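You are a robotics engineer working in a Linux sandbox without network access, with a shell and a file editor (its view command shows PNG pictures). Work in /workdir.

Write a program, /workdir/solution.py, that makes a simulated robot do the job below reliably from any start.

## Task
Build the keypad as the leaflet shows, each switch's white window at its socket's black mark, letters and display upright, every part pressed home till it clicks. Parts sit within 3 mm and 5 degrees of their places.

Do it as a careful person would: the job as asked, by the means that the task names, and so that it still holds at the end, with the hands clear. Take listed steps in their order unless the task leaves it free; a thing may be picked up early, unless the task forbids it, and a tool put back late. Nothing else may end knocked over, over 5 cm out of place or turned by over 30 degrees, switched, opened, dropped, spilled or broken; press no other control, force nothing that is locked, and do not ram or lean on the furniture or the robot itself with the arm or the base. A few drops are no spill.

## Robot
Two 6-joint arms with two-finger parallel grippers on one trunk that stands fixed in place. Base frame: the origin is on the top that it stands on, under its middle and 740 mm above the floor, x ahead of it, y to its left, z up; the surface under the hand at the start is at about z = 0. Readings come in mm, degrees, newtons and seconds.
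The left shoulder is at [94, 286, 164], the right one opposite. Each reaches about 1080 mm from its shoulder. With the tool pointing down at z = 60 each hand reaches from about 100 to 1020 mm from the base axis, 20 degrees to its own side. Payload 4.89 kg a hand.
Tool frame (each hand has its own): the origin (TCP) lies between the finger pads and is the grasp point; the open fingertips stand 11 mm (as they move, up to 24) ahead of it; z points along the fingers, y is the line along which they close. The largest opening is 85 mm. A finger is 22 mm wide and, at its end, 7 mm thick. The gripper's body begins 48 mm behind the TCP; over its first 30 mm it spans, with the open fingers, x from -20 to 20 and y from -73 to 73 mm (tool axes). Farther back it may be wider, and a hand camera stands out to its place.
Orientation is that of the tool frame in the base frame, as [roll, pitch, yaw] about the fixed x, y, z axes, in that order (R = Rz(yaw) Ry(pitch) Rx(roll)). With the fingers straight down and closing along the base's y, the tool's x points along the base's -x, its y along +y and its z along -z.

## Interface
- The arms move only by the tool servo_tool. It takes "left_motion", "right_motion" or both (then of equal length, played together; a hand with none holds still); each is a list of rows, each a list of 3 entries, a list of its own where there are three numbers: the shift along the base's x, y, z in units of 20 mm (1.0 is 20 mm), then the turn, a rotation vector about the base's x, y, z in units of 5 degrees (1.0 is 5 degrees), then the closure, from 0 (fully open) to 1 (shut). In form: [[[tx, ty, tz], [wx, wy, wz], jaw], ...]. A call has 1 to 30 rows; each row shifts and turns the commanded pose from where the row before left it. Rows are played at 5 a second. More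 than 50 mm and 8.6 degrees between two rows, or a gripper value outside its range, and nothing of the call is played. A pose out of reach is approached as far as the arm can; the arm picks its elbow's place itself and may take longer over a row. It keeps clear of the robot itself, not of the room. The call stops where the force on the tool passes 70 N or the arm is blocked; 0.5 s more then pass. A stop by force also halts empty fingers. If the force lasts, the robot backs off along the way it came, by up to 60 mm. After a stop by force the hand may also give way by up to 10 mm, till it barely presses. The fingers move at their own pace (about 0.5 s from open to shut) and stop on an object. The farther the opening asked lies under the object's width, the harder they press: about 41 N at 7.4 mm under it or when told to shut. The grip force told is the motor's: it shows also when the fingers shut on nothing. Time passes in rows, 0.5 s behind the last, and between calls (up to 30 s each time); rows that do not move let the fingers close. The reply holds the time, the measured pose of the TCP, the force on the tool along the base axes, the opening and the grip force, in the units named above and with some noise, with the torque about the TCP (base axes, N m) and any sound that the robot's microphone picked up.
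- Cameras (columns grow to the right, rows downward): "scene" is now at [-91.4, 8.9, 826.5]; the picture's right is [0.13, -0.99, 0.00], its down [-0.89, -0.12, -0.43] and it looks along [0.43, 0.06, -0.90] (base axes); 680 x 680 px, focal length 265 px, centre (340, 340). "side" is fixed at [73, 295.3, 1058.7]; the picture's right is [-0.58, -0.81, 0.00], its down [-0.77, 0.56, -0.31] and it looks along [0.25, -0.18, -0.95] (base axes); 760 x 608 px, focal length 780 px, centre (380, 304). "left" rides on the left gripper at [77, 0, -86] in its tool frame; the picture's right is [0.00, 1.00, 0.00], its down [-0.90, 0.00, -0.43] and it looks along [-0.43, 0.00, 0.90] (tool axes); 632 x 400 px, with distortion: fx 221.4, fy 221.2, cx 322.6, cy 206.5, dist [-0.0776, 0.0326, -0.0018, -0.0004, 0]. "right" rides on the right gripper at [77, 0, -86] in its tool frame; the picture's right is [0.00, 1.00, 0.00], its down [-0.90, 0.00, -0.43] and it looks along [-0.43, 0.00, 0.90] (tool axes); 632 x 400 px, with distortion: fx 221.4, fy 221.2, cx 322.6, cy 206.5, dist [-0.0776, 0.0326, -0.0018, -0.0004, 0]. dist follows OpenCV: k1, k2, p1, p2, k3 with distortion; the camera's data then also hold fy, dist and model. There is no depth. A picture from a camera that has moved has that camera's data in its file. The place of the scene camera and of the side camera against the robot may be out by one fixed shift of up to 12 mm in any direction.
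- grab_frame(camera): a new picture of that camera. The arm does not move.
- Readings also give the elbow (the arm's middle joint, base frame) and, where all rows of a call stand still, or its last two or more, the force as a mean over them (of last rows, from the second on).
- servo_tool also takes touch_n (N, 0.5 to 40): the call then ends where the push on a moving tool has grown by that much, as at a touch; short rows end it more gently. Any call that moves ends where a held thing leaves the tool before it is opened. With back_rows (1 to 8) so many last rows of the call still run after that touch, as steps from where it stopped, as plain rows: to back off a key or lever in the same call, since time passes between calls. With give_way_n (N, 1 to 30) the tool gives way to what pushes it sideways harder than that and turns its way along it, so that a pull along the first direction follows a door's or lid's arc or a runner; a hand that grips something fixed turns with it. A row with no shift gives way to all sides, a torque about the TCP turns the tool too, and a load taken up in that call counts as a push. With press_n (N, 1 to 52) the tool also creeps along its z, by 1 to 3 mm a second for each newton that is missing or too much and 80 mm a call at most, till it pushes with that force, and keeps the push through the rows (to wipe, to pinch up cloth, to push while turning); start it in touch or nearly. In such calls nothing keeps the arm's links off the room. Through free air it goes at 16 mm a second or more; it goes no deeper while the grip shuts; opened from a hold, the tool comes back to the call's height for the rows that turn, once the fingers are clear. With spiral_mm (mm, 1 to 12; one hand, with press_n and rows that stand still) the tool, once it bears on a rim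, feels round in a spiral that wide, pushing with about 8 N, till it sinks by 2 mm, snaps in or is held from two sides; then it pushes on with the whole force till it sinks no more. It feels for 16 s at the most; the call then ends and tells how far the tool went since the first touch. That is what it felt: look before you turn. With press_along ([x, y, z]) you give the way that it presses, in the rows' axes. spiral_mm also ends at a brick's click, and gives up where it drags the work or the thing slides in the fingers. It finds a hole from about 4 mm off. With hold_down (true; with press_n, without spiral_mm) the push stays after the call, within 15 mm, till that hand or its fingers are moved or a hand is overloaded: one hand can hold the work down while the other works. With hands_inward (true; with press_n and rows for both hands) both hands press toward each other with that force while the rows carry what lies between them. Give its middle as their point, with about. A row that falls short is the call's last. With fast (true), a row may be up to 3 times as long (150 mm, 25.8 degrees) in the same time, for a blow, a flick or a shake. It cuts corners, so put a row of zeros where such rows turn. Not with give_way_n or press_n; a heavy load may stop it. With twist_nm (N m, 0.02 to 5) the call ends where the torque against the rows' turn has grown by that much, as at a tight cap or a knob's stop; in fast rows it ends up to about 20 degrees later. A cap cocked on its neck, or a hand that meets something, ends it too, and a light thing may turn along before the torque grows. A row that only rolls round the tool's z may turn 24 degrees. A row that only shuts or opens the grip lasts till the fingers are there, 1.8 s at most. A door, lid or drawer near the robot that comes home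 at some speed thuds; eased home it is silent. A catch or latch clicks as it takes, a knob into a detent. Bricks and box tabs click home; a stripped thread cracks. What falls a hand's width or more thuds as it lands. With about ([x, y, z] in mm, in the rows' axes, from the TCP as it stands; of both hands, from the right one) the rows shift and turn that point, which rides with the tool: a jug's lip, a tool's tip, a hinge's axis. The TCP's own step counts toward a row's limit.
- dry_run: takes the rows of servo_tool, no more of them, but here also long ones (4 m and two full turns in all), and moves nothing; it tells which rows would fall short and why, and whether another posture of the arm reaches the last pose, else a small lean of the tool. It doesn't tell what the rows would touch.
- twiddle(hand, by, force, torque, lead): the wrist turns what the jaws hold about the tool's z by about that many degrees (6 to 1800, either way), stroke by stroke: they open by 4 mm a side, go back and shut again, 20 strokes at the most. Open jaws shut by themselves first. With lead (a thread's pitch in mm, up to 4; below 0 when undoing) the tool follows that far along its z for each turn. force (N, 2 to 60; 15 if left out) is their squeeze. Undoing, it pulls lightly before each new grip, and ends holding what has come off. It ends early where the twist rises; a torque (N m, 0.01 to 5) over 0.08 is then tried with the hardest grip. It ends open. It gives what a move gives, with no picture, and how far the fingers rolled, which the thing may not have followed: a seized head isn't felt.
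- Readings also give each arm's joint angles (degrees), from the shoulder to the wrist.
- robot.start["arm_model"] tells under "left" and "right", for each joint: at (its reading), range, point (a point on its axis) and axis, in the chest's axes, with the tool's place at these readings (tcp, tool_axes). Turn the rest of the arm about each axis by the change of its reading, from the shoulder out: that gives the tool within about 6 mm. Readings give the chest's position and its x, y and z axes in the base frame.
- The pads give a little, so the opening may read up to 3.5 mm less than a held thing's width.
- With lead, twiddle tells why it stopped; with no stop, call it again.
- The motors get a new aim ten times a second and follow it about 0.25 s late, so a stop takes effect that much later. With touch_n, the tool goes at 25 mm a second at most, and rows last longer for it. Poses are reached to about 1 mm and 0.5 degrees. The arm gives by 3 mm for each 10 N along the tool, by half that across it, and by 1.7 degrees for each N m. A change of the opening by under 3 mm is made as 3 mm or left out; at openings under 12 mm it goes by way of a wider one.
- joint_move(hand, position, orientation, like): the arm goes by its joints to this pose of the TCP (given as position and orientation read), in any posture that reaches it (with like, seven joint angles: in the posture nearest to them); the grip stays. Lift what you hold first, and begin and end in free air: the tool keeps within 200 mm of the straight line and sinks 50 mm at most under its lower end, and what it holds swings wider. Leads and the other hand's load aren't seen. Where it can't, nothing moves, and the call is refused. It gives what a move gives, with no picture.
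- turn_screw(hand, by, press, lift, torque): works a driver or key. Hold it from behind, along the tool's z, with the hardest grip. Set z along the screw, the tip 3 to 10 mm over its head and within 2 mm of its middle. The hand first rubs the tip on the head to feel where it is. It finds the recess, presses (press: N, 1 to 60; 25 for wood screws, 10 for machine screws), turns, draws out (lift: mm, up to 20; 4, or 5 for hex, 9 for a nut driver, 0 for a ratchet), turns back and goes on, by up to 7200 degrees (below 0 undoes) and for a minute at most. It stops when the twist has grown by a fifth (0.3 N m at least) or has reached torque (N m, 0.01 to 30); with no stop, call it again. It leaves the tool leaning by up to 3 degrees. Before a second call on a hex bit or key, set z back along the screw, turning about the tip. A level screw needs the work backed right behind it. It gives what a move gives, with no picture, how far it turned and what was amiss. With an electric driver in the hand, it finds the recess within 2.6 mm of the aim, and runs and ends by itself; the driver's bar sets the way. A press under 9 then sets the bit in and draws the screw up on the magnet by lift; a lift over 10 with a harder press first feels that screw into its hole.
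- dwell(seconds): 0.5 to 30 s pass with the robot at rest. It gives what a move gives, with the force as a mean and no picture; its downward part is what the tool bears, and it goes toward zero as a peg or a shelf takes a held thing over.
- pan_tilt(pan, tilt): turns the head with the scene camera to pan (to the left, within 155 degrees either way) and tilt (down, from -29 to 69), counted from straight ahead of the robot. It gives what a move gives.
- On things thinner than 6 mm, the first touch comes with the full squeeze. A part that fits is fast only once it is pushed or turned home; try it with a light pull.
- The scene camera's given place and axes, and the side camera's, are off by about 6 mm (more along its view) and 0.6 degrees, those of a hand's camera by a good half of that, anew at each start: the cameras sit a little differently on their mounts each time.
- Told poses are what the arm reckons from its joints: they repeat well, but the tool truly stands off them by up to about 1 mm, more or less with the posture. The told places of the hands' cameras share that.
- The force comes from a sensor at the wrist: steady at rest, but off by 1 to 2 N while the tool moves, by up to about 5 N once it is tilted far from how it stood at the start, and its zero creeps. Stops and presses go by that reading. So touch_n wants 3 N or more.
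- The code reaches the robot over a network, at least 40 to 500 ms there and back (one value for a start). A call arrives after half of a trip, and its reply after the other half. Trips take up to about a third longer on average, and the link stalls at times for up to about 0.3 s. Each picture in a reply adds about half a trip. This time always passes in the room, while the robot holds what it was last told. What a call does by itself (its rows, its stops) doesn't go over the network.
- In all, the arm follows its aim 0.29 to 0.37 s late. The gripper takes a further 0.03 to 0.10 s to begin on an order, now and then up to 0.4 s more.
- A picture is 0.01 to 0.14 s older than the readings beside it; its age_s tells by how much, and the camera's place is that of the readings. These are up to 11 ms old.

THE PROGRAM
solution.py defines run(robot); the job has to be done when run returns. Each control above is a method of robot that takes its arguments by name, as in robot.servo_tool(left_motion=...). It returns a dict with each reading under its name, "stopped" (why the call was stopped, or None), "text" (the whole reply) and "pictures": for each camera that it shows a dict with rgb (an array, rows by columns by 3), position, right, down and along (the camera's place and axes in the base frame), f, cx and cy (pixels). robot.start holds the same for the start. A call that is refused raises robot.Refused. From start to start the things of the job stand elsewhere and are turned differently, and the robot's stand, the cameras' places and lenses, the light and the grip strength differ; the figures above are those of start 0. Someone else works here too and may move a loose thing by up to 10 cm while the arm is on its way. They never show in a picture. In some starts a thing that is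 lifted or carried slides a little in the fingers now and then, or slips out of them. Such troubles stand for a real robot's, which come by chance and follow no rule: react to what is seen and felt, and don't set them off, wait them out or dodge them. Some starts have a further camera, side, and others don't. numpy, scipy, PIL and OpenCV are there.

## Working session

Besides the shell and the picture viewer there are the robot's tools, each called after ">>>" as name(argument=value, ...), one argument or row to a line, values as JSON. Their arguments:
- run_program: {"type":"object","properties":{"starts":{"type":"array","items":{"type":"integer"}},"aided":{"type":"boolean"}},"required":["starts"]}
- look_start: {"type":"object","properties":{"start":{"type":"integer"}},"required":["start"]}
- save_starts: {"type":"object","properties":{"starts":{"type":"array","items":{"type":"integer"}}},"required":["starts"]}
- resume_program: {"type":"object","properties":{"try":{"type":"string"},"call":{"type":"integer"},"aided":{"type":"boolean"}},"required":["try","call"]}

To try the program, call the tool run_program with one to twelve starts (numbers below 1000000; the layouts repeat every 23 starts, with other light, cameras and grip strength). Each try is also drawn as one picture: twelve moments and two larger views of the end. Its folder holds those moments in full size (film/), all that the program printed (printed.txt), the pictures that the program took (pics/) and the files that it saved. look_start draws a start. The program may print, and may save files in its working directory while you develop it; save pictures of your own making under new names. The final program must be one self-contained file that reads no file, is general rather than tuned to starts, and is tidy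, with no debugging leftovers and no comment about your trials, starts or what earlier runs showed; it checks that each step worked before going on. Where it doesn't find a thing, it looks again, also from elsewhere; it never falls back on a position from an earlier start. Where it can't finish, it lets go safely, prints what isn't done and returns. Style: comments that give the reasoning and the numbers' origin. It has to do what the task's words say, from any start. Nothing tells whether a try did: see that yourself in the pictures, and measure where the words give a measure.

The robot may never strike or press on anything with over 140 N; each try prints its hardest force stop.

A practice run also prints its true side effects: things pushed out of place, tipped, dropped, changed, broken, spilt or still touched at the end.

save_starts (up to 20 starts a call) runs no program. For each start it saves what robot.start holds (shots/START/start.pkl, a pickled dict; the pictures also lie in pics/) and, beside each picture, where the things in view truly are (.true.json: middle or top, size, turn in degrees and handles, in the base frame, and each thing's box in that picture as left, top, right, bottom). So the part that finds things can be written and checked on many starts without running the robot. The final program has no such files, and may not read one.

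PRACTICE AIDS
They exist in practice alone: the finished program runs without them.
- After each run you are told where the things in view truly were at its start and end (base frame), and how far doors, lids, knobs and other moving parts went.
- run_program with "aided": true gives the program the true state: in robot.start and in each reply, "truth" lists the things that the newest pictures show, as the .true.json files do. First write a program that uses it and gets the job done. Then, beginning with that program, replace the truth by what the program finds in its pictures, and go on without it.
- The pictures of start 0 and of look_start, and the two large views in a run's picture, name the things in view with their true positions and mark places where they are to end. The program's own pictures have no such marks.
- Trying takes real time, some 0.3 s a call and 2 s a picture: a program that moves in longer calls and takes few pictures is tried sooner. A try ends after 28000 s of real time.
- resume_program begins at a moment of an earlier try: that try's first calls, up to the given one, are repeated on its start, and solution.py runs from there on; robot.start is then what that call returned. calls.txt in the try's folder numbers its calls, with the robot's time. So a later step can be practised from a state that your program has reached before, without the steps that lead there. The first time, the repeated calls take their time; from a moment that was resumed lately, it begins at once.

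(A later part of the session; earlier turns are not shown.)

```bash
cd /workdir; ls; cat dev/build.sh; wc -l src/*.py
```

```text
dev
pics
runs
shots
solution.py
src
start0
tmp
#!/bin/bash
cd /workdir; cat src/*.py dev/wrap.py > solution.py; python -m pyflakes solution.py 2>/dev/null; python -c "import ast;ast.parse(open('solution.py').read())"
     4 src/05_dev.py
   120 src/10_geometry.py
   137 src/20_arm.py
   128 src/30_view.py
   155 src/40_bench.py
   259 src/50_hands.py
   132 src/60_parts.py
   381 src/65_find.py
   273 src/70_scout.py
   148 src/80_grasp.py
   355 src/90_job.py
  2092 total
```

```bash
cd /workdir; dev/build.sh; cat src/05_dev.py src/10_geometry.py src/20_arm.py src/30_view.py
```

```text
import time as _time, pickle as _pickle  # dev
_LOG = open("log.txt", "w", buffering=1) if __name__ != "S" else None  # dev
def say(*a): print(*[round(float(x), 2) if isinstance(x, (float, np.floating)) else x for x in a], file=_LOG)  # dev
_DBG = []  # dev
import itertools
from collections import Counter, deque, namedtuple
from functools import cache

import cv2
import numpy as np
from numpy.linalg import inv, norm
from scipy.ndimage import gaussian_filter1d, map_coordinates
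from scipy.optimize import least_squares
from scipy.spatial.transform import Rotation

HANDS = ("left", "right")
OTHER = {"left": "right", "right": "left"}
UP = np.array([0.0, 0.0, 1.0])


class Setback(Exception):
    """A step did not work and may be tried again; the text says what was found."""


class DeadEnd(Exception):
    """The job cannot go on."""


# ---------------------------------------------------------------------- geometry
# Lengths are in mm, angles in degrees, and poses are 4 x 4 matrices.

def pose(at=(0, 0, 0), turn=(0, 0, 0)):
    """The pose at a point, turned by a rotation vector."""
    T = np.eye(4)
    T[:3, :3] = cv2.Rodrigues(np.radians(np.array(turn, float)))[0]
    T[:3, 3] = at
    return T


def level(x, y, z, yaw):
    return pose((x, y, z), (0, 0, yaw))


def apply(T, points):
    return np.asarray(points, float) @ T[:3, :3].T + T[:3, 3]


def moved(T, shift=(0, 0, 0), turn=(0, 0, 0)):
    """T shifted along, and turned in place about, the base's axes."""
    out = pose(turn=turn) @ T
    out[:3, 3] = T[:3, 3] + shift
    return out


def change(start, end):
    """The shift and the turn that moved() needs to get from one pose to another."""
    turn = Rotation.from_matrix(end[:3, :3] @ start[:3, :3].T).as_rotvec(degrees=True)
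    return end[:3, 3] - start[:3, 3], turn


def line(start, end, stride, twist):
    """Evenly spaced poses after start, up to end, at most stride mm and twist degrees apart."""
    shift, turn = change(start, end)
    count = int(max(norm(shift) / stride, norm(turn) / twist)) + 1
    return [moved(start, shift * k / count, turn * k / count) for k in range(1, count + 1)]


def yaw_of(T):
    return np.degrees(np.arctan2(T[1, 0], T[0, 0]))


def tilt_of(T):
    return np.degrees(np.arccos(np.clip(T[2, 2], -1, 1)))


def wrapped(angle):
    return (angle + 180) % 360 - 180


class Box:
    """A box grown by a radius, which also serves as a rod or a ball.

    The arm is to stay gap away from it.
    """

    def __init__(self, frame, half, radius=0.0, gap=3.0):
        self.frame, self.half = frame, np.array(half, float)
        self.radius, self.gap = radius, gap

    @classmethod
    def rod(cls, start, end, radius, gap=3.0):
        along = np.subtract(end, start)
        axis = np.cross(UP, along)
        angle = np.degrees(np.arctan2(norm(axis), along[2]))
        frame = pose(np.add(start, end) / 2, axis / (norm(axis) + 1e-9) * angle)
        return cls(frame, (0, 0, norm(along) / 2), radius, gap)

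    def local(self, points):
        return (points - self.frame[:3, 3]) @ self.frame[:3, :3]

    def distance(self, points):
        """From its surface to each point; negative inside."""
        beyond = np.abs(self.local(points)) - self.half
        return norm(np.maximum(beyond, 0), axis=-1) + np.minimum(beyond.max(-1), 0) - self.radius

    def hides(self, eye, points):
        """Whether it lies between the eye and each point."""
        start = self.local(eye)
        way = self.local(points) - start + 1e-9
        reach = self.half + self.radius
        low, high = (-reach - start) / way, (reach - start) / way
        enter, leave = np.minimum(low, high).max(-1), np.maximum(low, high).min(-1)
        crossed = (enter < leave) & (leave > 0) & (enter < 1)
        if self.radius and crossed.any():      # its corners are round: try along the crossing
            steps = np.linspace(np.maximum(enter[crossed], 0), np.minimum(leave[crossed], 1), 9)
            passed = eye + steps[..., None] * (points[crossed] - eye)
            crossed[crossed] = self.distance(passed).min(0) < 0
        return crossed


def beside(point, boxes):
    """Those of the boxes that are near a point, but not under it."""
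    return [box for box in boxes
            if box.distance(point) < 80 and not box.hides(point + 50 * UP, point[None] - 20 * UP)[0]]


# ------------------------------------------------------------------------ an arm
# Sizes and joint ranges are the right arm's in robot.start["arm_model"]; the left one is its
# mirror image. A posture is six numbers: the base joint's angle, the wrist's distance ahead of
# the base axis, the TCP's height, the wrist's pitch and the last two joint angles. A straight
# line between two postures swings round the base at an even height and never winds a joint up.

MIRROR = {"right": np.array([1.0, 1, 1]), "left": np.array([1.0, -1, 1])}
SHOULDER = np.array([60.0, -420, 164])
UPPER_ARM, FOREARM, WRIST_ASIDE, WRIST_AHEAD, WRIST_TO_TCP = 425.0, 392.0, 134.0, 100.0, 242.0
JOINT_LOW = np.array([-170, -95, 2, -66, -170, -175]) + 2
JOINT_HIGH = np.array([170, 112, 164, 273, 170, 175]) - 2
POSTURE_MM = np.array([8, 1, 1, 4, 4, 2])      # rough travel of the hand for a unit of each number

WIDEST = 85.0
FINGER_HALF = 11.0                              # half a finger's width
FINGERS_DOWN = pose(turn=(0, 180, 0))
LENS = np.array([76.8, 0, -86.15])              # the hand camera in the tool frame, as the robot tells it
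CAMERA = pose(LENS, (0, -25.48, 0)) @ level(0, 0, 0, 90)


def fingertip(opening):
    """How far the tips stand ahead of the TCP, as felt on the bench at several openings."""
    return np.interp(opening, [0, 16, 30, 45, 60, 85], [23.9, 24.3, 23.6, 21.8, 18.9, 10.9])


def posture_of(hand, tool):
    """The posture that puts the TCP at a pose. Skeleton tells whether the arm can take it."""
    m = MIRROR[hand]
    x_axis, z_axis = tool[:3, 0] * m, tool[:3, 2] * m
    wrist = tool[:3, 3] * m - WRIST_TO_TCP * z_axis - SHOULDER
    ahead = np.sqrt(max(wrist[0] ** 2 + wrist[1] ** 2 - WRIST_ASIDE ** 2, 0))
    swing = np.arctan2(wrist[1], wrist[0]) - np.arctan2(WRIST_ASIDE, ahead)
    out = np.array([np.cos(swing), np.sin(swing), 0])
    pitch = np.arctan2(-z_axis @ out, -z_axis[2])
    link = np.cos(pitch) * out - np.sin(pitch) * UP
    bend = np.arccos(np.clip(z_axis @ np.cross(UP, out), -1, 1))
    roll = np.arctan2(-x_axis @ np.cross(z_axis, link), -x_axis @ link)
    return np.array([wrapped(np.degrees(swing)), ahead, tool[2, 3], *np.degrees([pitch, bend, roll])])


class Skeleton:
    """Where an arm's links are in each of a list of postures."""

    def __init__(self, hand, postures):
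        postures = np.atleast_2d(postures)
        swing, _, _, pitch, bend, roll = np.radians(postures).T[..., None]
        out = np.cos(swing) * [1, 0, 0] + np.sin(swing) * [0, 1, 0]
        aside = np.cross(UP, out)
        link = np.cos(pitch) * out - np.sin(pitch) * UP
        z_axis = np.cross(aside, link) * np.sin(bend) + aside * np.cos(bend)
        x_axis = -link * np.cos(roll) - np.cross(z_axis, link) * np.sin(roll)
        rise = postures[:, 2:3] - WRIST_TO_TCP * z_axis[:, 2:] - SHOULDER[2]
        wrist = SHOULDER + postures[:, 1:2] * out + WRIST_ASIDE * aside + rise * UP
        span_out = postures[:, 1:2] - WRIST_AHEAD * np.cos(pitch)
        span_up = rise + WRIST_AHEAD * np.sin(pitch)
        elbow_cos = (span_out ** 2 + span_up ** 2 - UPPER_ARM ** 2 - FOREARM ** 2) / (2 * UPPER_ARM * FOREARM)
        fold = np.arccos(np.clip(elbow_cos, -1, 1))
        lean = np.arctan2(span_out, span_up) - np.arctan2(FOREARM * np.sin(fold), UPPER_ARM + FOREARM * elbow_cos)
        joints = np.degrees(np.hstack([swing, lean, fold, lean + fold - pitch, bend, roll]))
        # An arm that is almost straight, or a wrist near its singular line, moves badly.
        self.possible = (np.all((joints > JOINT_LOW) & (joints < JOINT_HIGH), axis=1) & (joints[:, 2] > 14)
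                         & (np.abs(joints[:, 4] - 90) < 65) & (postures[:, 1] > 40))

        m = MIRROR[hand]
        self.tools = np.tile(np.eye(4), (len(postures), 1, 1))
        self.tools[:, :3] = np.stack([x_axis * m, np.cross(z_axis * m, x_axis * m), z_axis * m,
                                      (wrist + WRIST_TO_TCP * z_axis) * m], axis=-1)
        # Links as rods (start, end, radius), with radii measured in pictures of the arm.
        shoulder = SHOULDER + 0 * out
        elbow = shoulder + UPPER_ARM * (np.sin(lean) * out + np.cos(lean) * UP)
        knee = wrist - WRIST_AHEAD * link
        forearm_end = knee - 127 * aside
        self.trunk, self.outer = ([(a * m, b * m, r) for a, b, r in rods] for rods in (
            [(shoulder - 164 * UP, shoulder - 134 * UP, 72), (shoulder - 134 * UP, shoulder + 15 * UP, 62),
             (shoulder, shoulder + 155 * aside, 62), (shoulder + 138 * aside, elbow + 138 * aside, 58)],
            [(elbow + 138 * aside, elbow, 62), (elbow, forearm_end, 48), (forearm_end, knee + 20 * aside, 42),
             (knee - 20 * link, wrist, 42)]))

    def in_base(self, points):
        """Points of the tool frame, for every posture."""
        return np.einsum("nij,kj->nki", self.tools[:, :3, :3], points) + self.tools[:, None, :3, 3]


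def hand_rods(opening):
    """The gripper as rods in the tool frame, as the other hand's camera shows it."""
    tip, half = fingertip(opening), opening / 2
    rods = [((0, 0, -125), (0, 0, -280), 42), ((0, -12, -75), (0, 12, -75), 28),        # body, palm
            ((82, 0, -100), (40, 0, -118), 18), ((-47, 0, -92), (-47, 0, -108), 18)]    # camera, plug
    for side in (-1, 1):
        knuckle, joint = (0, side * (43 + opening / 7), -74), (0, side * (half + 16), tip - 52)
        rods += [(joint, knuckle, 20), ((-7, side * (half + 6), tip - 22), (7, side * (half + 6), tip - 22), 7)]
        rods += [((x, side * (half + 3.5), tip - 3), (x, side * (half + 3.5), tip - 36), 3.6) for x in (-8, 0, 8)]
    return [(np.array(a, float), np.array(b, float), r) for a, b, r in rods]


def balls_along(start, end, radius):
    """Centres of balls that fill a rod, or the same rod in several postures."""
    count = int(np.max(norm(end - start, axis=-1)) / max(0.9 * radius, 8)) + 2
    return np.linspace(start, end, count, axis=-2)


def arm_boxes(hand, posture, opening, gap=45.0):
    """An arm at rest, as an obstacle. The robot itself keeps some 35 mm between its arms."""
    bones = Skeleton(hand, posture)
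    links = [Box.rod(a[0], b[0], r, gap) for a, b, r in bones.trunk + bones.outer]
    return links + [Box.rod(*apply(bones.tools[0], [a, b]), r, gap) for a, b, r in hand_rods(opening)]


# The head's mast: foot, bracket and the leaning pole, as the hand cameras show them.
MAST = [Box(pose((0, 0, 20)), (0, 0, 20), 49, gap=14), Box(pose((-24, 0, 96)), (96, 25, 9), gap=10),
        Box.rod((-8, 0, 105), (-160, 0, 770), 22, gap=25)]
SELF_GAP = 23.0          # what dry_run wants between a hand and its own base, shoulder or upper arm


def clearance(hand, postures, opening, boxes, floor, load=None):
    """For each posture, how much room the arm has beyond what it must keep; negative if too little.

    The hand is to stay over the height floor. load is the middle of a held part, in the tool frame.
    """
    bones = Skeleton(hand, postures)
    rods = hand_rods(opening) + ([] if load is None else [(load, load, 14)])
    groups = [(bones.in_base(balls_along(a, b, r)), r) for a, b, r in rods]
    groups += [(balls_along(a, b, r), r) for a, b, r in bones.outer[::-1]]
    centres = np.concatenate([g for g, _ in groups], axis=1)
    radii = np.concatenate([np.full(g.shape[1], r) for g, r in groups])
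    room = (centres[..., 2] - radii).min(1) - floor
    for box in boxes:
        room = np.minimum(room, (box.distance(centres) - radii).min(1) - box.gap)
    free = sum(g.shape[1] for g, _ in groups[:len(rods) + 1])     # the hand and the wrist's last link
    for start, end, radius in bones.trunk:
        along, offsets = (end - start)[:, None], centres[:, :free] - start[:, None]
        share = np.clip((offsets * along).sum(-1) / (along ** 2).sum(-1), 0, 1)
        apart = norm(offsets - share[..., None] * along, axis=-1) - radii[:free] - radius
        room = np.minimum(room, apart.min(1) - SELF_GAP)
    return np.where(bones.possible, room, -1000.0)


# ---------------------------------------------------------------------- pictures

class View:
    """A picture, its camera's pose, and the parts of the robot that were in the way."""

    def __init__(self, picture, mount=np.eye(4), blockers=(), hand=None):
        self.rgb = np.ascontiguousarray(np.asarray(picture["rgb"])[..., :3], np.uint8)
        axes = np.array([picture["right"], picture["down"], picture["along"]], float).T
        self.told = pose(picture["position"], Rotation.from_matrix(axes).as_rotvec(degrees=True))
        self.frame = self.told @ mount
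        self.focal = np.array([picture["f"], picture.get("fy", picture["f"])], float)
        self.centre = np.array([picture["cx"], picture["cy"]], float)
        self.bending = np.array(picture.get("dist", [0] * 5), float)
        self.blockers, self.hand = list(blockers), hand
        self.screens = []       # things that may hide some of the part that is being looked at

    @property
    def eye(self):
        return self.frame[:3, 3]

    def pale(self):
        """Green and blue together: white things stand out from wood in these."""
        return self.rgb[..., 1:].mean(2, dtype=np.float32)

    def project(self, points, frame=None):
        frame = self.frame if frame is None else frame
        seen = (points - frame[:3, 3]) @ frame[:3, :3]
        depth = np.maximum(seen[..., 2], 1e-3)
        x, y = np.clip(seen[..., 0] / depth, -5, 5), np.clip(seen[..., 1] / depth, -5, 5)
        k1, k2, p1, p2, k3 = self.bending
        r2 = x * x + y * y
        grown = 1 + r2 * (k1 + r2 * (k2 + r2 * k3))
        return self.centre + self.focal * np.stack([x * grown + 2 * p1 * x * y + p2 * (r2 + 2 * x * x),
                                                    y * grown + 2 * p2 * x * y + p1 * (r2 + 2 * y * y)], -1)

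    def rays(self, pixels):
        straight = cv2.undistortPointsIter(
            ((np.reshape(pixels, (-1, 1, 2)) - self.centre) / self.focal), np.eye(3), self.bending,
            None, None, (cv2.TERM_CRITERIA_COUNT, 20, 0)).reshape(-1, 2)
        rays = np.c_[straight, np.ones(len(straight))] @ self.frame[:3, :3].T
        return rays / norm(rays, axis=1, keepdims=True)

    def on_plane(self, pixels, z):
        """Where the pixels' rays come down to a height; far away if they never do."""
        rays = self.rays(pixels)
        return self.eye + rays * ((z - self.eye[2]) / np.minimum(rays[:, 2:], -1e-3))

    def sees(self, points, boxes=(), border=4):
        points = np.atleast_2d(points)
        pixels = self.project(points)
        seen = np.all((pixels > border) & (pixels < np.array(self.rgb.shape[1::-1]) - 1 - border), -1)
        for box in [*self.blockers, *boxes]:
            seen[seen] = ~box.hides(self.eye, points[seen])
        return seen

    def sample(self, image, points):
        """The image's values at a grid of points in space."""
        return cv2.remap(image, self.project(points).astype(np.float32), None, cv2.INTER_LINEAR)


def grid(xs, ys, z):
    return np.stack([*np.meshgrid(xs, ys), np.full((len(ys), len(xs)), float(z))], -1)


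def rectangle_edges(middle, half, spacing, bright_inside):
    """Spots on a level rectangle's sides, each with a step along the side and one to its brighter face."""
    edges = []
    for axis, side in itertools.product((0, 1), (-1, 1)):
        out, along = side * np.eye(3)[axis], np.eye(3)[1 - axis]
        count = max(1, int(2 * half[1 - axis] / spacing))
        for share in (np.arange(count) + 1) / (count + 1) * 2 - 1:
            spot = np.array(middle) + out * half[axis] + along * share * half[1 - axis]
            edges.append([spot, spot + 0.1 * along, spot + (-0.1 if bright_inside else 0.1) * out])
    return np.array(edges)


def find_edges(view, edges, reach, boxes):
    """For edges expected in a picture: which were found, at what pixels, and the way across them."""
    spot, along, bright = np.moveaxis(view.project(edges), 1, 0)
    across = (along - spot)[:, ::-1] * [-1, 1]
    across *= (np.sign(((bright - spot) * across).sum(1)) / (norm(across, axis=1) + 1e-9))[:, None]
    offsets = np.arange(-reach, reach + 0.01, 0.25)
    lines = spot[:, None] + offsets[:, None] * across[:, None]
    levels = map_coordinates(view.pale(), [lines[..., 1], lines[..., 0]], order=3, mode="nearest")
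    slopes = 4 * gaussian_filter1d(levels, 2, axis=1, order=1)
    peak, rows = slopes[:, 1:-1].argmax(1) + 1, np.arange(len(edges))
    before, top, after = (slopes[rows, peak + k] for k in (-1, 0, 1))
    offset = offsets[peak] + 0.125 * (before - after) / np.minimum(before - 2 * top + after, -1e-6)
    expected = view.sees(edges[:, 0], boxes)
    found = expected & (top > 0.08 * levels.max(1) + 2) & (np.abs(offset) < reach - 0.3)
    return expected, found, spot + offset[:, None] * across, across


def fit_edges(views, edges, guess, reaches, slack, boxes=(), remount=False):
    """The level pose that lays a thing's edges on those in the pictures, and the share that agree.

    slack is how far x, y, z and yaw may be from the guess. With remount, the error of the camera's
    mount is found too, and each picture may be off by the arm's own error of about 0.4 mm.
    """
    slack = np.r_[slack, [3, 3, 3, 0.5, 0.5, 0.5] + [0.4] * 3 * len(views) if remount else []]

    def unpack(x):
        mount = pose(x[4:7], x[7:10]) if remount else None
        frames = [moved(view.told @ mount, x[10 + 3 * k:13 + 3 * k]) if remount else view.frame
                  for k, view in enumerate(views)]
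        return moved(guess, x[:3], (0, 0, x[3])), mount, frames

    def misses(x):
        thing, _, frames = unpack(x)
        spots = apply(thing, edges[:, 0])
        return np.concatenate([((view.project(spots[found], frame) - pixels[found]) * across[found]).sum(1)
                               for view, frame, (_, found, pixels, across) in zip(views, frames, marks)])

    x, thing, mount = np.zeros(len(slack)), guess, None
    for reach in reaches:
        marks = [find_edges(view, apply(thing, edges), reach, boxes) for view in views]
        x = least_squares(lambda x: np.r_[misses(x), 0.3 * x / slack], x, loss="soft_l1", f_scale=0.3).x
        thing, mount, frames = unpack(x)
        for view, frame in zip(views, frames):
            view.frame = frame
    # Long sides agree even with a thing that has slid along them, so the few crosswise edges are
    # counted apart. Half of these will do: a frame's side seen at a graze often does not show.
    is_crosswise = np.abs(edges[:, 1, 1] - edges[:, 0, 1]) > 0.05
    expected, found = (np.concatenate([is_crosswise[mark[k]] for mark in marks]) for k in (0, 1))
    agreeing = found[np.abs(misses(x)) < reaches[-1] / 2]
    return thing, min(len(agreeing) / max(len(expected), 30), 2 * agreeing.sum() / max(expected.sum(), 8)), mount
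```

```bash
cd /workdir; cat src/40_bench.py src/50_hands.py
```

```text
# ------------------------------------------------- the bench, the leaflet and the case
# The case's frame lies on its plate, x along the row of keys and y toward the display, which is
# also the side of the sockets' black marks. All sizes were measured in hand-camera pictures.

PLATE_Z = 22.3
SOCKETS = [(side * 24 + 19.05 * k, -19.0) for side, first in ((-1, -3), (1, 0)) for k in range(first, first + 4)]
DISPLAY_AT, SHAFTS = (0.0, 24.0), [(-99.0, 20.0), (99.0, 20.0)]
FRAME_HALF, FRAME_HEIGHT, SHAFT_HEIGHT = (23.3, 13.0), 3.0, 13.0        # the display's frame; the knobs' shafts

# The leaflet's frame lies in the middle of its foot, x toward the wall. Its sheet leans back.
SHEET_WIDTH, SHEET_HEIGHT, STAND_DEPTH = 424.0, 314.0, 195.0
SHEET = pose(turn=(0, -61, 0)) @ pose((SHEET_HEIGHT / 2, 0, 0))
LEAFLET_MARGIN = 8.0        # kept clear of it, unless a part lies right beside it
SHEET_EDGES = apply(SHEET, rectangle_edges((0, 0, 0), (SHEET_HEIGHT / 2, SHEET_WIDTH / 2), 14, True))


def tint(rgb):
    """Colour without brightness: the logarithms of red and of blue over green."""
    levels = np.log(np.asarray(rgb, np.float32) + 6)
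    return levels[..., [0, 2]] - levels[..., 1:2]


def find_bench(view):
    """The bench top's least and greatest x and y: as far as its colour goes on."""
    xs, ys = np.arange(-400, 1100, 5.0), np.arange(-1100, 1100, 5.0)
    colours = tint(view.sample(cv2.blur(view.rgb, (3, 3)), grid(xs, ys, 0)))
    inner_x, inner_y = (xs > 100) & (xs < 400), np.abs(ys) < 550
    wood = norm(colours - np.median(colours[inner_y][:, inner_x], axis=(0, 1)), axis=-1) < 0.15
    xs, ys = xs[wood[inner_y].mean(0) > 0.25], ys[wood[:, inner_x].mean(1) > 0.25]
    return np.array([[xs[0], ys[0]], [xs[-1], ys[-1]]])


def match_leaflet(views, middle, reach, yaws, cell):
    """The pose near middle at which the sheet's outline has paper inside it and something darker outside.

    Gives it with the mean contrast (a logarithm, 0.3 at most).
    """
    spots, inward = SHEET_EDGES[::2, 0], 10 * (SHEET_EDGES[::2, 2] - SHEET_EDGES[::2, 0])
    steps = np.arange(-reach, reach + 1, cell)
    places = grid(middle[0] + steps, middle[1] + steps, 0).reshape(-1, 1, 3)
    images = [np.log(cv2.GaussianBlur(view.pale(), (0, 0), 1) + 6) for view in views]
    best = (None, -np.inf)
    for yaw in yaws:
        contrasts = []
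        for view, image in zip(views, images):
            seen = view.sees(apply(level(*middle[:2], 0, yaw), spots), border=15) | (view.hand is None)
            inside, outside = (view.sample(image, places + apply(level(0, 0, 0, yaw), (spots + side * inward)[seen]))
                               for side in (cell, -cell)) if seen.any() else np.zeros((2, len(places), 0))
            contrasts.append(np.clip(inside - outside, -0.3, 0.3))
        scores = np.hstack(contrasts).sum(1) / max(np.hstack(contrasts).shape[1], 20)
        if scores.max() > best[1]:
            best = (level(*places[scores.argmax(), 0], yaw), scores.max())
    return best


def match_case(view, middle, reach, yaws, cell, boxes=()):
    """The case's pose within reach of middle, from its pattern seen from above, and the match (0 to 1)."""
    spots = grid(np.arange(-136, 137, cell), np.arange(-56, 57, cell), 0)[..., :2]
    pattern = np.full(spots.shape[:2], 0.55, np.float32)
    patches = [((0, 0), (125, 46), 0.2), ((0, 0), (121, 42), 1), (DISPLAY_AT, (23, 13), 0.15)]
    for at, half, shade in patches + [(socket, (7.1, 7.1), 0.15) for socket in SOCKETS]:
        pattern[np.all(np.abs(spots - at) <= half, -1)] = shade
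    count = int((reach + 140) / cell)
    steps = cell * np.arange(-count, count + 1)
    plane = grid(middle[0] + steps, middle[1] + steps, PLATE_Z)
    top = view.sample(view.pale(), plane)
    seen = view.sees(plane.reshape(-1, 3), boxes).reshape(top.shape)
    if not seen.any():
        return None, 0.0
    usual = float(np.median(top[seen]))
    top[~seen] = usual
    top += np.random.default_rng(0).normal(0, 0.03 * usual, top.shape).astype(np.float32)   # blank areas match nothing
    top, pattern = (cv2.GaussianBlur(image, (0, 0), 1) for image in (top, pattern))
    best = (None, 0.0)
    for yaw in yaws:
        turned = cv2.warpAffine(top, cv2.getRotationMatrix2D((count, count), float(yaw), 1), top.shape,
                                borderValue=usual)
        _, score, _, corner = cv2.minMaxLoc(cv2.matchTemplate(turned, pattern, cv2.TM_CCOEFF_NORMED))
        if score > best[1]:
            x, y = steps[list(corner)] - spots[0, 0]
            best = (level(*middle[:2], PLATE_Z, yaw) @ pose((x, y, 0)), score)
    return best


class Room:
    """What is known to stand on the bench."""

    def __init__(self):
        self.bench = self.leaflet = self.case = None
        self.doubt = 45.0       # how far off the leaflet may be; at first only the head's camera has seen it
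        self.margin = LEAFLET_MARGIN
        self.spots = []         # loose parts and trays
        self.fitted = []        # the steps that are done

    def tall_boxes(self):
        """Things that stand in the way of arms and of eyes."""
        if self.leaflet is None:
            return list(MAST)
        gap, half_width = self.margin + self.doubt, SHEET_WIDTH / 2
        return MAST + [Box(self.leaflet @ SHEET @ pose((0, 0, -10)), (SHEET_HEIGHT / 2 + 3, half_width, 12), gap=gap),
                       Box(self.leaflet @ pose((STAND_DEPTH - 65, 0, 60)), (65, half_width, 60), gap=gap),
                       Box(pose((self.bench[1, 0] + 200, 0, 0)), (200, 2000, 2000), gap=30)]      # the wall

    def fittings(self):
        """What stands on the case's plate."""
        sizes = {DISPLAY_AT: (*np.subtract(FRAME_HALF, 0.3), FRAME_HEIGHT - 0.1),
                 **dict.fromkeys(SHAFTS, (3, 3, SHAFT_HEIGHT))}
        return ([Box(self.case @ pose((*at, 0)), half, gap=1.5) for at, half in sizes.items()]
                + [self.fitted_box(step) for step in self.fitted])

    def home(self, step):
        return self.case @ pose((*step.at, SEATS[step.shape.kind].home))

    def fitted_box(self, step):
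        return Box(self.home(step) @ pose(step.shape.middle), step.shape.half, gap=1.5)

    def case_box(self, wider=0):
        """Fingers may come down onto its plate, so it has no gap; its sides are made wider instead."""
        return Box(self.case @ pose((0, 0, -PLATE_Z / 2)), (125 + wider, 46 + wider, PLATE_Z / 2), gap=0)

    def boxes(self, but=None):
        on_case = [] if self.case is None else [self.case_box(wider=2), *self.fittings()]
        return self.tall_boxes() + on_case + [spot.box() for spot in self.spots if spot is not but]

    def trays(self):
        return [spot.box() for spot in self.spots if spot.colour == "tray"]

    def screens_at(self, place):
        return beside(place, [self.case_box(wider=1), *self.trays()])

    def floors_at(self, place):
        """The heights that a part there may be lying at: the bench's, a tray's or its holes', the plate's."""
        floors = [0.0]
        if any(tray.distance(place) < 14 for tray in self.trays()):
            floors += [2 * TRAY_HALF[2], 2 * TRAY_HALF[2] + SEATS["switch"].home]
        return floors + [PLATE_Z] * bool(self.case_box().distance(place) < 15)

    def case_edges(self, eye=None):
        """Edges of the white plate, of its empty sockets and, for a given eye, round the display's frame."""
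        edges = [rectangle_edges((0, 0, 0), (121, 42), 6, True)]
        edges += [rectangle_edges((*at, 0), (7.1, 7.1), 3.5, False) for at in SOCKETS[len(self.fitted):]]
        if eye is not None:
            foot = rectangle_edges((*DISPLAY_AT, 0), FRAME_HALF, 3.5, False)
            faces_away = ((apply(inv(self.case), eye) - foot[:, 0]) * (foot[:, 2] - foot[:, 0])).sum(1) < 0
            edges.append(foot + FRAME_HEIGHT * faces_away[:, None, None] * UP)
        return np.concatenate(edges)

    def shows(self, view, points, border=8):
        """Which points on the bench a picture shows well enough to find a part there."""
        shown = np.all((points[:, :2] > self.bench[0] - 15) & (points[:, :2] < self.bench[1]), 1)
        shown &= norm(points - view.eye, axis=1) < min(600, 2.4 * view.eye[2])
        shown[shown] = view.sees(points[shown], self.tall_boxes(), border)
        return shown


# ---------------------------------------------------------------------- the hands

PARKED = np.array([-145.0, 380, 330, 0, 90, 0])     # swung back, its shoulder clear of the work
AJAR = 30.0                                         # the opening of an empty hand on its way
TRAVEL_FLOOR = 30.0                                 # over any loose part, known or not
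TRAVEL_SPARE = 12.0                                 # a moving arm strays from its line


class Hands:
    """Moves one arm at a time, the other being parked, and takes the pictures.

    Every move starts from the measured pose, so errors of the commanded one never add up.
    """

    def __init__(self, robot, room):
        self.robot, self.room, self.reply = robot, room, robot.start
        self.asked = dict.fromkeys(HANDS, AJAR)
        self.mount = dict.fromkeys(HANDS, np.eye(4))
        self.bias = dict.fromkeys(HANDS, np.zeros(3))
        self.gaps = dict.fromkeys(HANDS, np.diag([0.3, 0.3, 0.3, 0.05, 0])[:4])     # see fit_bias
        self.load = dict.fromkeys(HANDS)        # a held part's middle, in the tool frame
        self.snapped = False                    # whether a snap has been heard
        self.active = None
        self.trail = deque(maxlen=3)            # the last ways through free air, each from its end back
        self.random = np.random.default_rng(0)

    def tool(self, hand):
        turn = Rotation.from_euler("xyz", self.reply[hand + "_orientation"], degrees=True)
        return pose(self.reply[hand + "_position"] + self.bias[hand], turn.as_rotvec(degrees=True))

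    def posture(self, hand):
        return posture_of(hand, self.tool(hand))

    def width(self, hand):
        return min(self.reply[hand + "_grip_width"], WIDEST)

    def force(self, hand):
        return np.array(self.reply[hand + "_ft_force"], float)

    def rows(self, hand, path):
        steps = [change(a, b) for a, b in zip([self.tool(hand), *path], path)]
        return [[(shift / 20).tolist(), (turn / 5).tolist(), 1 - self.asked[hand] / WIDEST] for shift, turn in steps]

    def call(self, control, **arguments):
        """Uses one of the robot's controls, and listens for a part that snaps home."""
        try:
            reply = getattr(self.robot, control)(**arguments)
        except self.robot.Refused as refusal:
            raise Setback(f"{control} was refused: {refusal}") from refusal
        self.snapped |= any(line.startswith("heard") and "snap" in line for line in reply["text"].splitlines())
        return reply

    def send(self, hand, rows, **options):
        """Plays rows as they are; False if they were stopped or fell short."""
        self.reply = self.call("servo_tool", **{hand + "_motion": rows}, **options)
        lines = self.reply["text"].splitlines()  # dev
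        if self.reply["stopped"] and "as much as was asked" not in self.reply["stopped"] or "out of reach" in self.reply["text"]: say("    stop:", self.reply["stopped"], [l[:200] for l in lines if "out of reach" in l])  # dev
        return not self.reply["stopped"] and "out of reach" not in self.reply["text"]

    def play(self, hand, path, still=1, **options):
        """Goes through the poses, a row each, or more where they lie too far apart for one."""
        path = [tool for a, b in zip([self.tool(hand), *path], path) for tool in line(a, b, 48, 8.4)]
        rows = self.rows(hand, path + path[-1:] * still)
        return all(self.send(hand, rows[first:first + 30], **options) for first in range(0, len(rows), 30))

    def slide(self, hand, goal, step=15.0, still=1, **options):
        """Goes to a pose in a straight line."""
        return self.play(hand, line(self.tool(hand), goal, step, 6), still, **options)

    def shift(self, hand, by, step=15.0, still=1, **options):
        return self.slide(hand, moved(self.tool(hand), by), step, still, **options)

    def grip(self, hand, opening):
        self.asked[hand] = float(opening)
        self.play(hand, [self.tool(hand)], still=2)

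    def settle(self, hand, goal, within=0.25):
        """Comes down to a near pose exactly. The joints ignore steps under 1 mm, so corrections go by way of a bob."""
        self.slide(hand, goal)
        for _ in range(3):
            shift, turn = change(self.tool(hand), goal)
            if norm(shift[:2]) < within and abs(shift[2]) < 3 * within and norm(turn) < 0.4:
                break
            self.play(hand, [moved(goal, height * UP) for height in (6, 6, 3, 1, 0)])

    # -- ways through free air

    def room_at(self, hand, postures, opening=None, floor=TRAVEL_FLOOR, boxes=None, loaded=True):
        """clearance() among the things in the room; the other arm counts as parked once work has begun."""
        other = OTHER[hand]
        standing = arm_boxes(other, PARKED if self.active else self.posture(other), self.width(other))
        boxes = self.room.boxes() if boxes is None else boxes
        opening = self.width(hand) if opening is None else opening
        return clearance(hand, postures, opening, boxes + standing, floor, self.load[hand] if loaded else None)

    def route(self, hand, end, spare):
        """Postures from here to end with straight, clear ways between them, or None."""
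        start = self.posture(hand)
        at_ends = self.room_at(hand, [start, end])

        def is_clear(a, b):
            way = np.linspace(a, b, int(norm((b - a) * POSTURE_MM) / 20) + 2)
            from_ends = norm((way[:, None] - [start, end]) * POSTURE_MM, axis=-1)
            needed = np.minimum(spare, (at_ends - 1.5 + 0.1 * from_ends).min(1))    # tight ends are eased away from
            return all(np.all(self.room_at(hand, way[k::4]) >= needed[k::4]) for k in (2, 0, 1, 3) if k < len(way))

        def raised(posture, height):
            return np.r_[posture[:2], max(height, posture[2]), posture[3:]]

        def detours():
            yield []
            for height in (90, 130, 200, 290, 380):
                yield [raised(start, height), raised(end, height)]
            for spread in np.linspace(0.1, 1, 250):
                ahead, height = self.random.uniform((200, 70), (650, 380))
                ways = [p + spread * self.random.uniform(size=6) * ([p[0], ahead, height, 0, 90, p[5]] - p)
                        + spread * self.random.normal(size=6) * [12, 0, 0, 0, 0, 25] for p in (start, end)]
                yield ways[:1] + [np.r_[(start[0] + end[0]) / 2, ahead, height, 0, 90, (start[5] + end[5]) / 2]] * (
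                    self.random.uniform() < 0.5) + ways[1:]

        if at_ends[1] < -1:
            return None
        for vias in detours():
            postures = [start, *vias, end]
            if all(is_clear(a, b) for a, b in zip(postures, postures[1:])):
                for k in range(len(vias), 0, -1):
                    if is_clear(postures[k - 1], postures[k + 1]):
                        del postures[k]
                return postures
        return None

    def legs(self, hand, postures):
        """The poses of each straight way, a row apart: 45 mm and 8 degrees, less when low."""
        legs = []
        for a, b in zip(postures, postures[1:]):
            tools = Skeleton(hand, np.linspace(a, b, 9)).tools
            stride = 45 if min(a[2], b[2]) > 110 else 30
            rows = max(max(norm(shift) / stride, norm(turn) / 8) for shift, turn in map(change, tools, tools[1:]))
            legs.append(list(Skeleton(hand, np.linspace(a, b, int(8 * rows) + 2)[1:]).tools))
        return legs

    def plan(self, hand, goal, beyond=()):
        """Legs to goal that the robot agrees to, with the poses beyond it, or None."""
        for spare in (TRAVEL_SPARE, 2.5 * TRAVEL_SPARE):
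            postures = self.route(hand, posture_of(hand, goal), spare)
            if postures is None:
                say("    no route", hand, self.posture(hand).round(), posture_of(hand, goal).round(), self.room_at(hand, [self.posture(hand), posture_of(hand, goal)]))  # dev
                break
            legs = self.legs(hand, postures)
            skip = sum(map(len, legs)) // (28 - len(legs) - len(beyond)) + 1
            path = [tool for leg in legs for tool in leg[::-skip][::-1]] + list(beyond)
            answer = self.call("dry_run", **{hand + "_motion": self.rows(hand, path)})
            if "fall short" not in answer["text"]:
                return legs
            say("    dry run:", len(path), answer["text"][:200], posture_of(hand, goal).round(), self.room_at(hand, [posture_of(hand, goal)]))  # dev
        return None

    def follow(self, hand, legs):
        self.trail.append([self.tool(hand), *itertools.chain(*legs)][::-1])
        for leg in legs:
            self.play(hand, leg, still=int(leg is legs[-1]))
            if self.reply["stopped"] or norm(change(self.tool(hand), leg[-1])[0]) > 8:
                raise Setback(f"the {hand} arm did not get there ({self.reply['stopped'] or 'out of reach'})")

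    def go(self, hand, posture):
        """An arm that is boxed in first backs out the way it came."""
        while (legs := self.plan(hand, Skeleton(hand, posture).tools[0])) is None:
            if not self.trail:
                raise Setback(f"the {hand} arm has no clear way")
            say("    back out")  # dev
            self.play(hand, self.trail.pop())
        self.follow(hand, legs)
        self.trail.clear()

    def park(self, hand):
        if norm((self.posture(hand) - PARKED) * POSTURE_MM) > 50:
            self.go(hand, PARKED)

    def use(self, hand):
        if self.active:
            self.park(self.active if self.active != hand else OTHER[hand])
        self.active = hand

    # -- looking

    def picture(self, camera):
        picture = self.call("grab_frame", camera=camera)["pictures"][camera]
        arms = [box for hand in HANDS for box in arm_boxes(hand, self.posture(hand), self.width(hand))]
        if camera not in HANDS:
            return View(picture, blockers=arms)
        lens = apply(self.tool(camera), LENS)
        if self.load[camera] is not None:
            arms.append(Box(self.tool(camera) @ pose(self.load[camera]), (8, 0, 0), 15))
        view = View(picture, self.mount[camera], [box for box in arms if box.distance(lens) > 8], camera)
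        self.fit_bias(view)
        view.tool = self.tool(camera)  # dev
        return view

    def fit_bias(self, view):
        """Makes the tool's readings agree with its camera's told pose, in which the parts are measured.

        The two differ by a steady fraction of a millimetre, and the camera may be set forward along
        its axis. Both are fitted to all pictures so far; the first rows of gaps say that both are
        likely small.
        """
        hand, along, tool = view.hand, view.told[:3, 2], view.told @ inv(CAMERA)
        gaps = np.vstack([self.gaps[hand], np.c_[np.eye(3), along, tool[:3, 3] - self.reply[hand + "_position"]]])
        fit = np.linalg.lstsq(gaps[:, :4], gaps[:, 4], rcond=None)[0]
        self.gaps[hand], self.bias[hand] = gaps, fit[:3]

    def viewpoints(self, hand, point, distance, lean, avoid, off_axis):
        """Free tool poses from which the hand's camera sees a point, each with its room, the best first.

        lean is the wanted turn of the tool about its y; at 25 the camera looks straight down.
        The point lies off_axis degrees from the tool's z toward the fingers, which begin at 35.
        Directions of view near those in avoid are put last.
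        """
        sight = apply(pose(turn=(0, -off_axis, 0)), UP)
        tools, costs = [], []
        for farther, leaning, yaw in itertools.product((1, 1.15, 1.4, 1.8), (0, 20, -20, 40, 60), range(0, 360, 20)):
            tool = level(*point, yaw) @ pose(turn=(0, lean + leaning, 0)) @ FINGERS_DOWN
            tools.append(tool @ pose(-LENS - farther * distance * sight))
            alike = max([tool[:3, :3] @ sight @ (point - eye) / norm(point - eye) for eye in avoid], default=-1)
            apart = np.degrees(np.arccos(np.clip(alike, -1, 1)))
            costs.append(1000 * (farther - 1) + 8 * abs(leaning) + 15 * max(0, 40 - apart))
        postures = np.array([posture_of(hand, tool) for tool in tools])
        room = self.room_at(hand, postures)
        costs += 0.2 * norm((postures - self.posture(hand)) * POSTURE_MM, axis=1) - 8 * np.minimum(room, 15)
        costs += 8 * np.maximum(postures[:, 0] - 100, 0)        # swung that far, the arm is boxed in by the mast
        around = point + 12 * np.array([[1, 0, 0], [-1, 0, 0], [0, 1, 0], [0, -1, 0]])
        lenses = np.array([apply(tool, LENS) for tool in tools])
        for box in beside(point, self.room.boxes()):        # neighbours may hide its foot
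            costs += 120 * sum(box.hides(foot, lenses) for foot in around - 5 * UP)
        for k in np.argsort(costs):
            if room[k] > 2:
                boxes = self.room.tall_boxes() + arm_boxes(hand, postures[k], 0)[:4]
                if not any(box.hides(lenses[k], around).any() for box in boxes):
                    yield tools[k], room[k]

    def look(self, point, distance, lean, off_axis, avoid=(), hands=None):
        """A picture of a point, taken by the first of the hands that gets a view of it, or None."""
        point = np.array(point, float)
        for hand in hands or self.nearest_first(point):
            refused = []        # after a refusal only roomier poses are worth asking about
            for tool, room in self.viewpoints(hand, point, distance, lean, avoid, off_axis):
                if len(refused) < 6 and room > min(max(refused, default=0), 10 * len(refused)) + 2:
                    self.use(hand)
                    if legs := self.plan(hand, tool):
                        self.follow(hand, legs)
                        return self.picture(hand)
                    refused.append(room + 3)
        return None

    def nearest_first(self, point):
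        """The arm on the point's side comes first; near the middle, the one at work."""
        lead = {"left": 120, "right": -120, None: 0}[self.active]
        return HANDS if point[1] + lead > 0 else HANDS[::-1]
```

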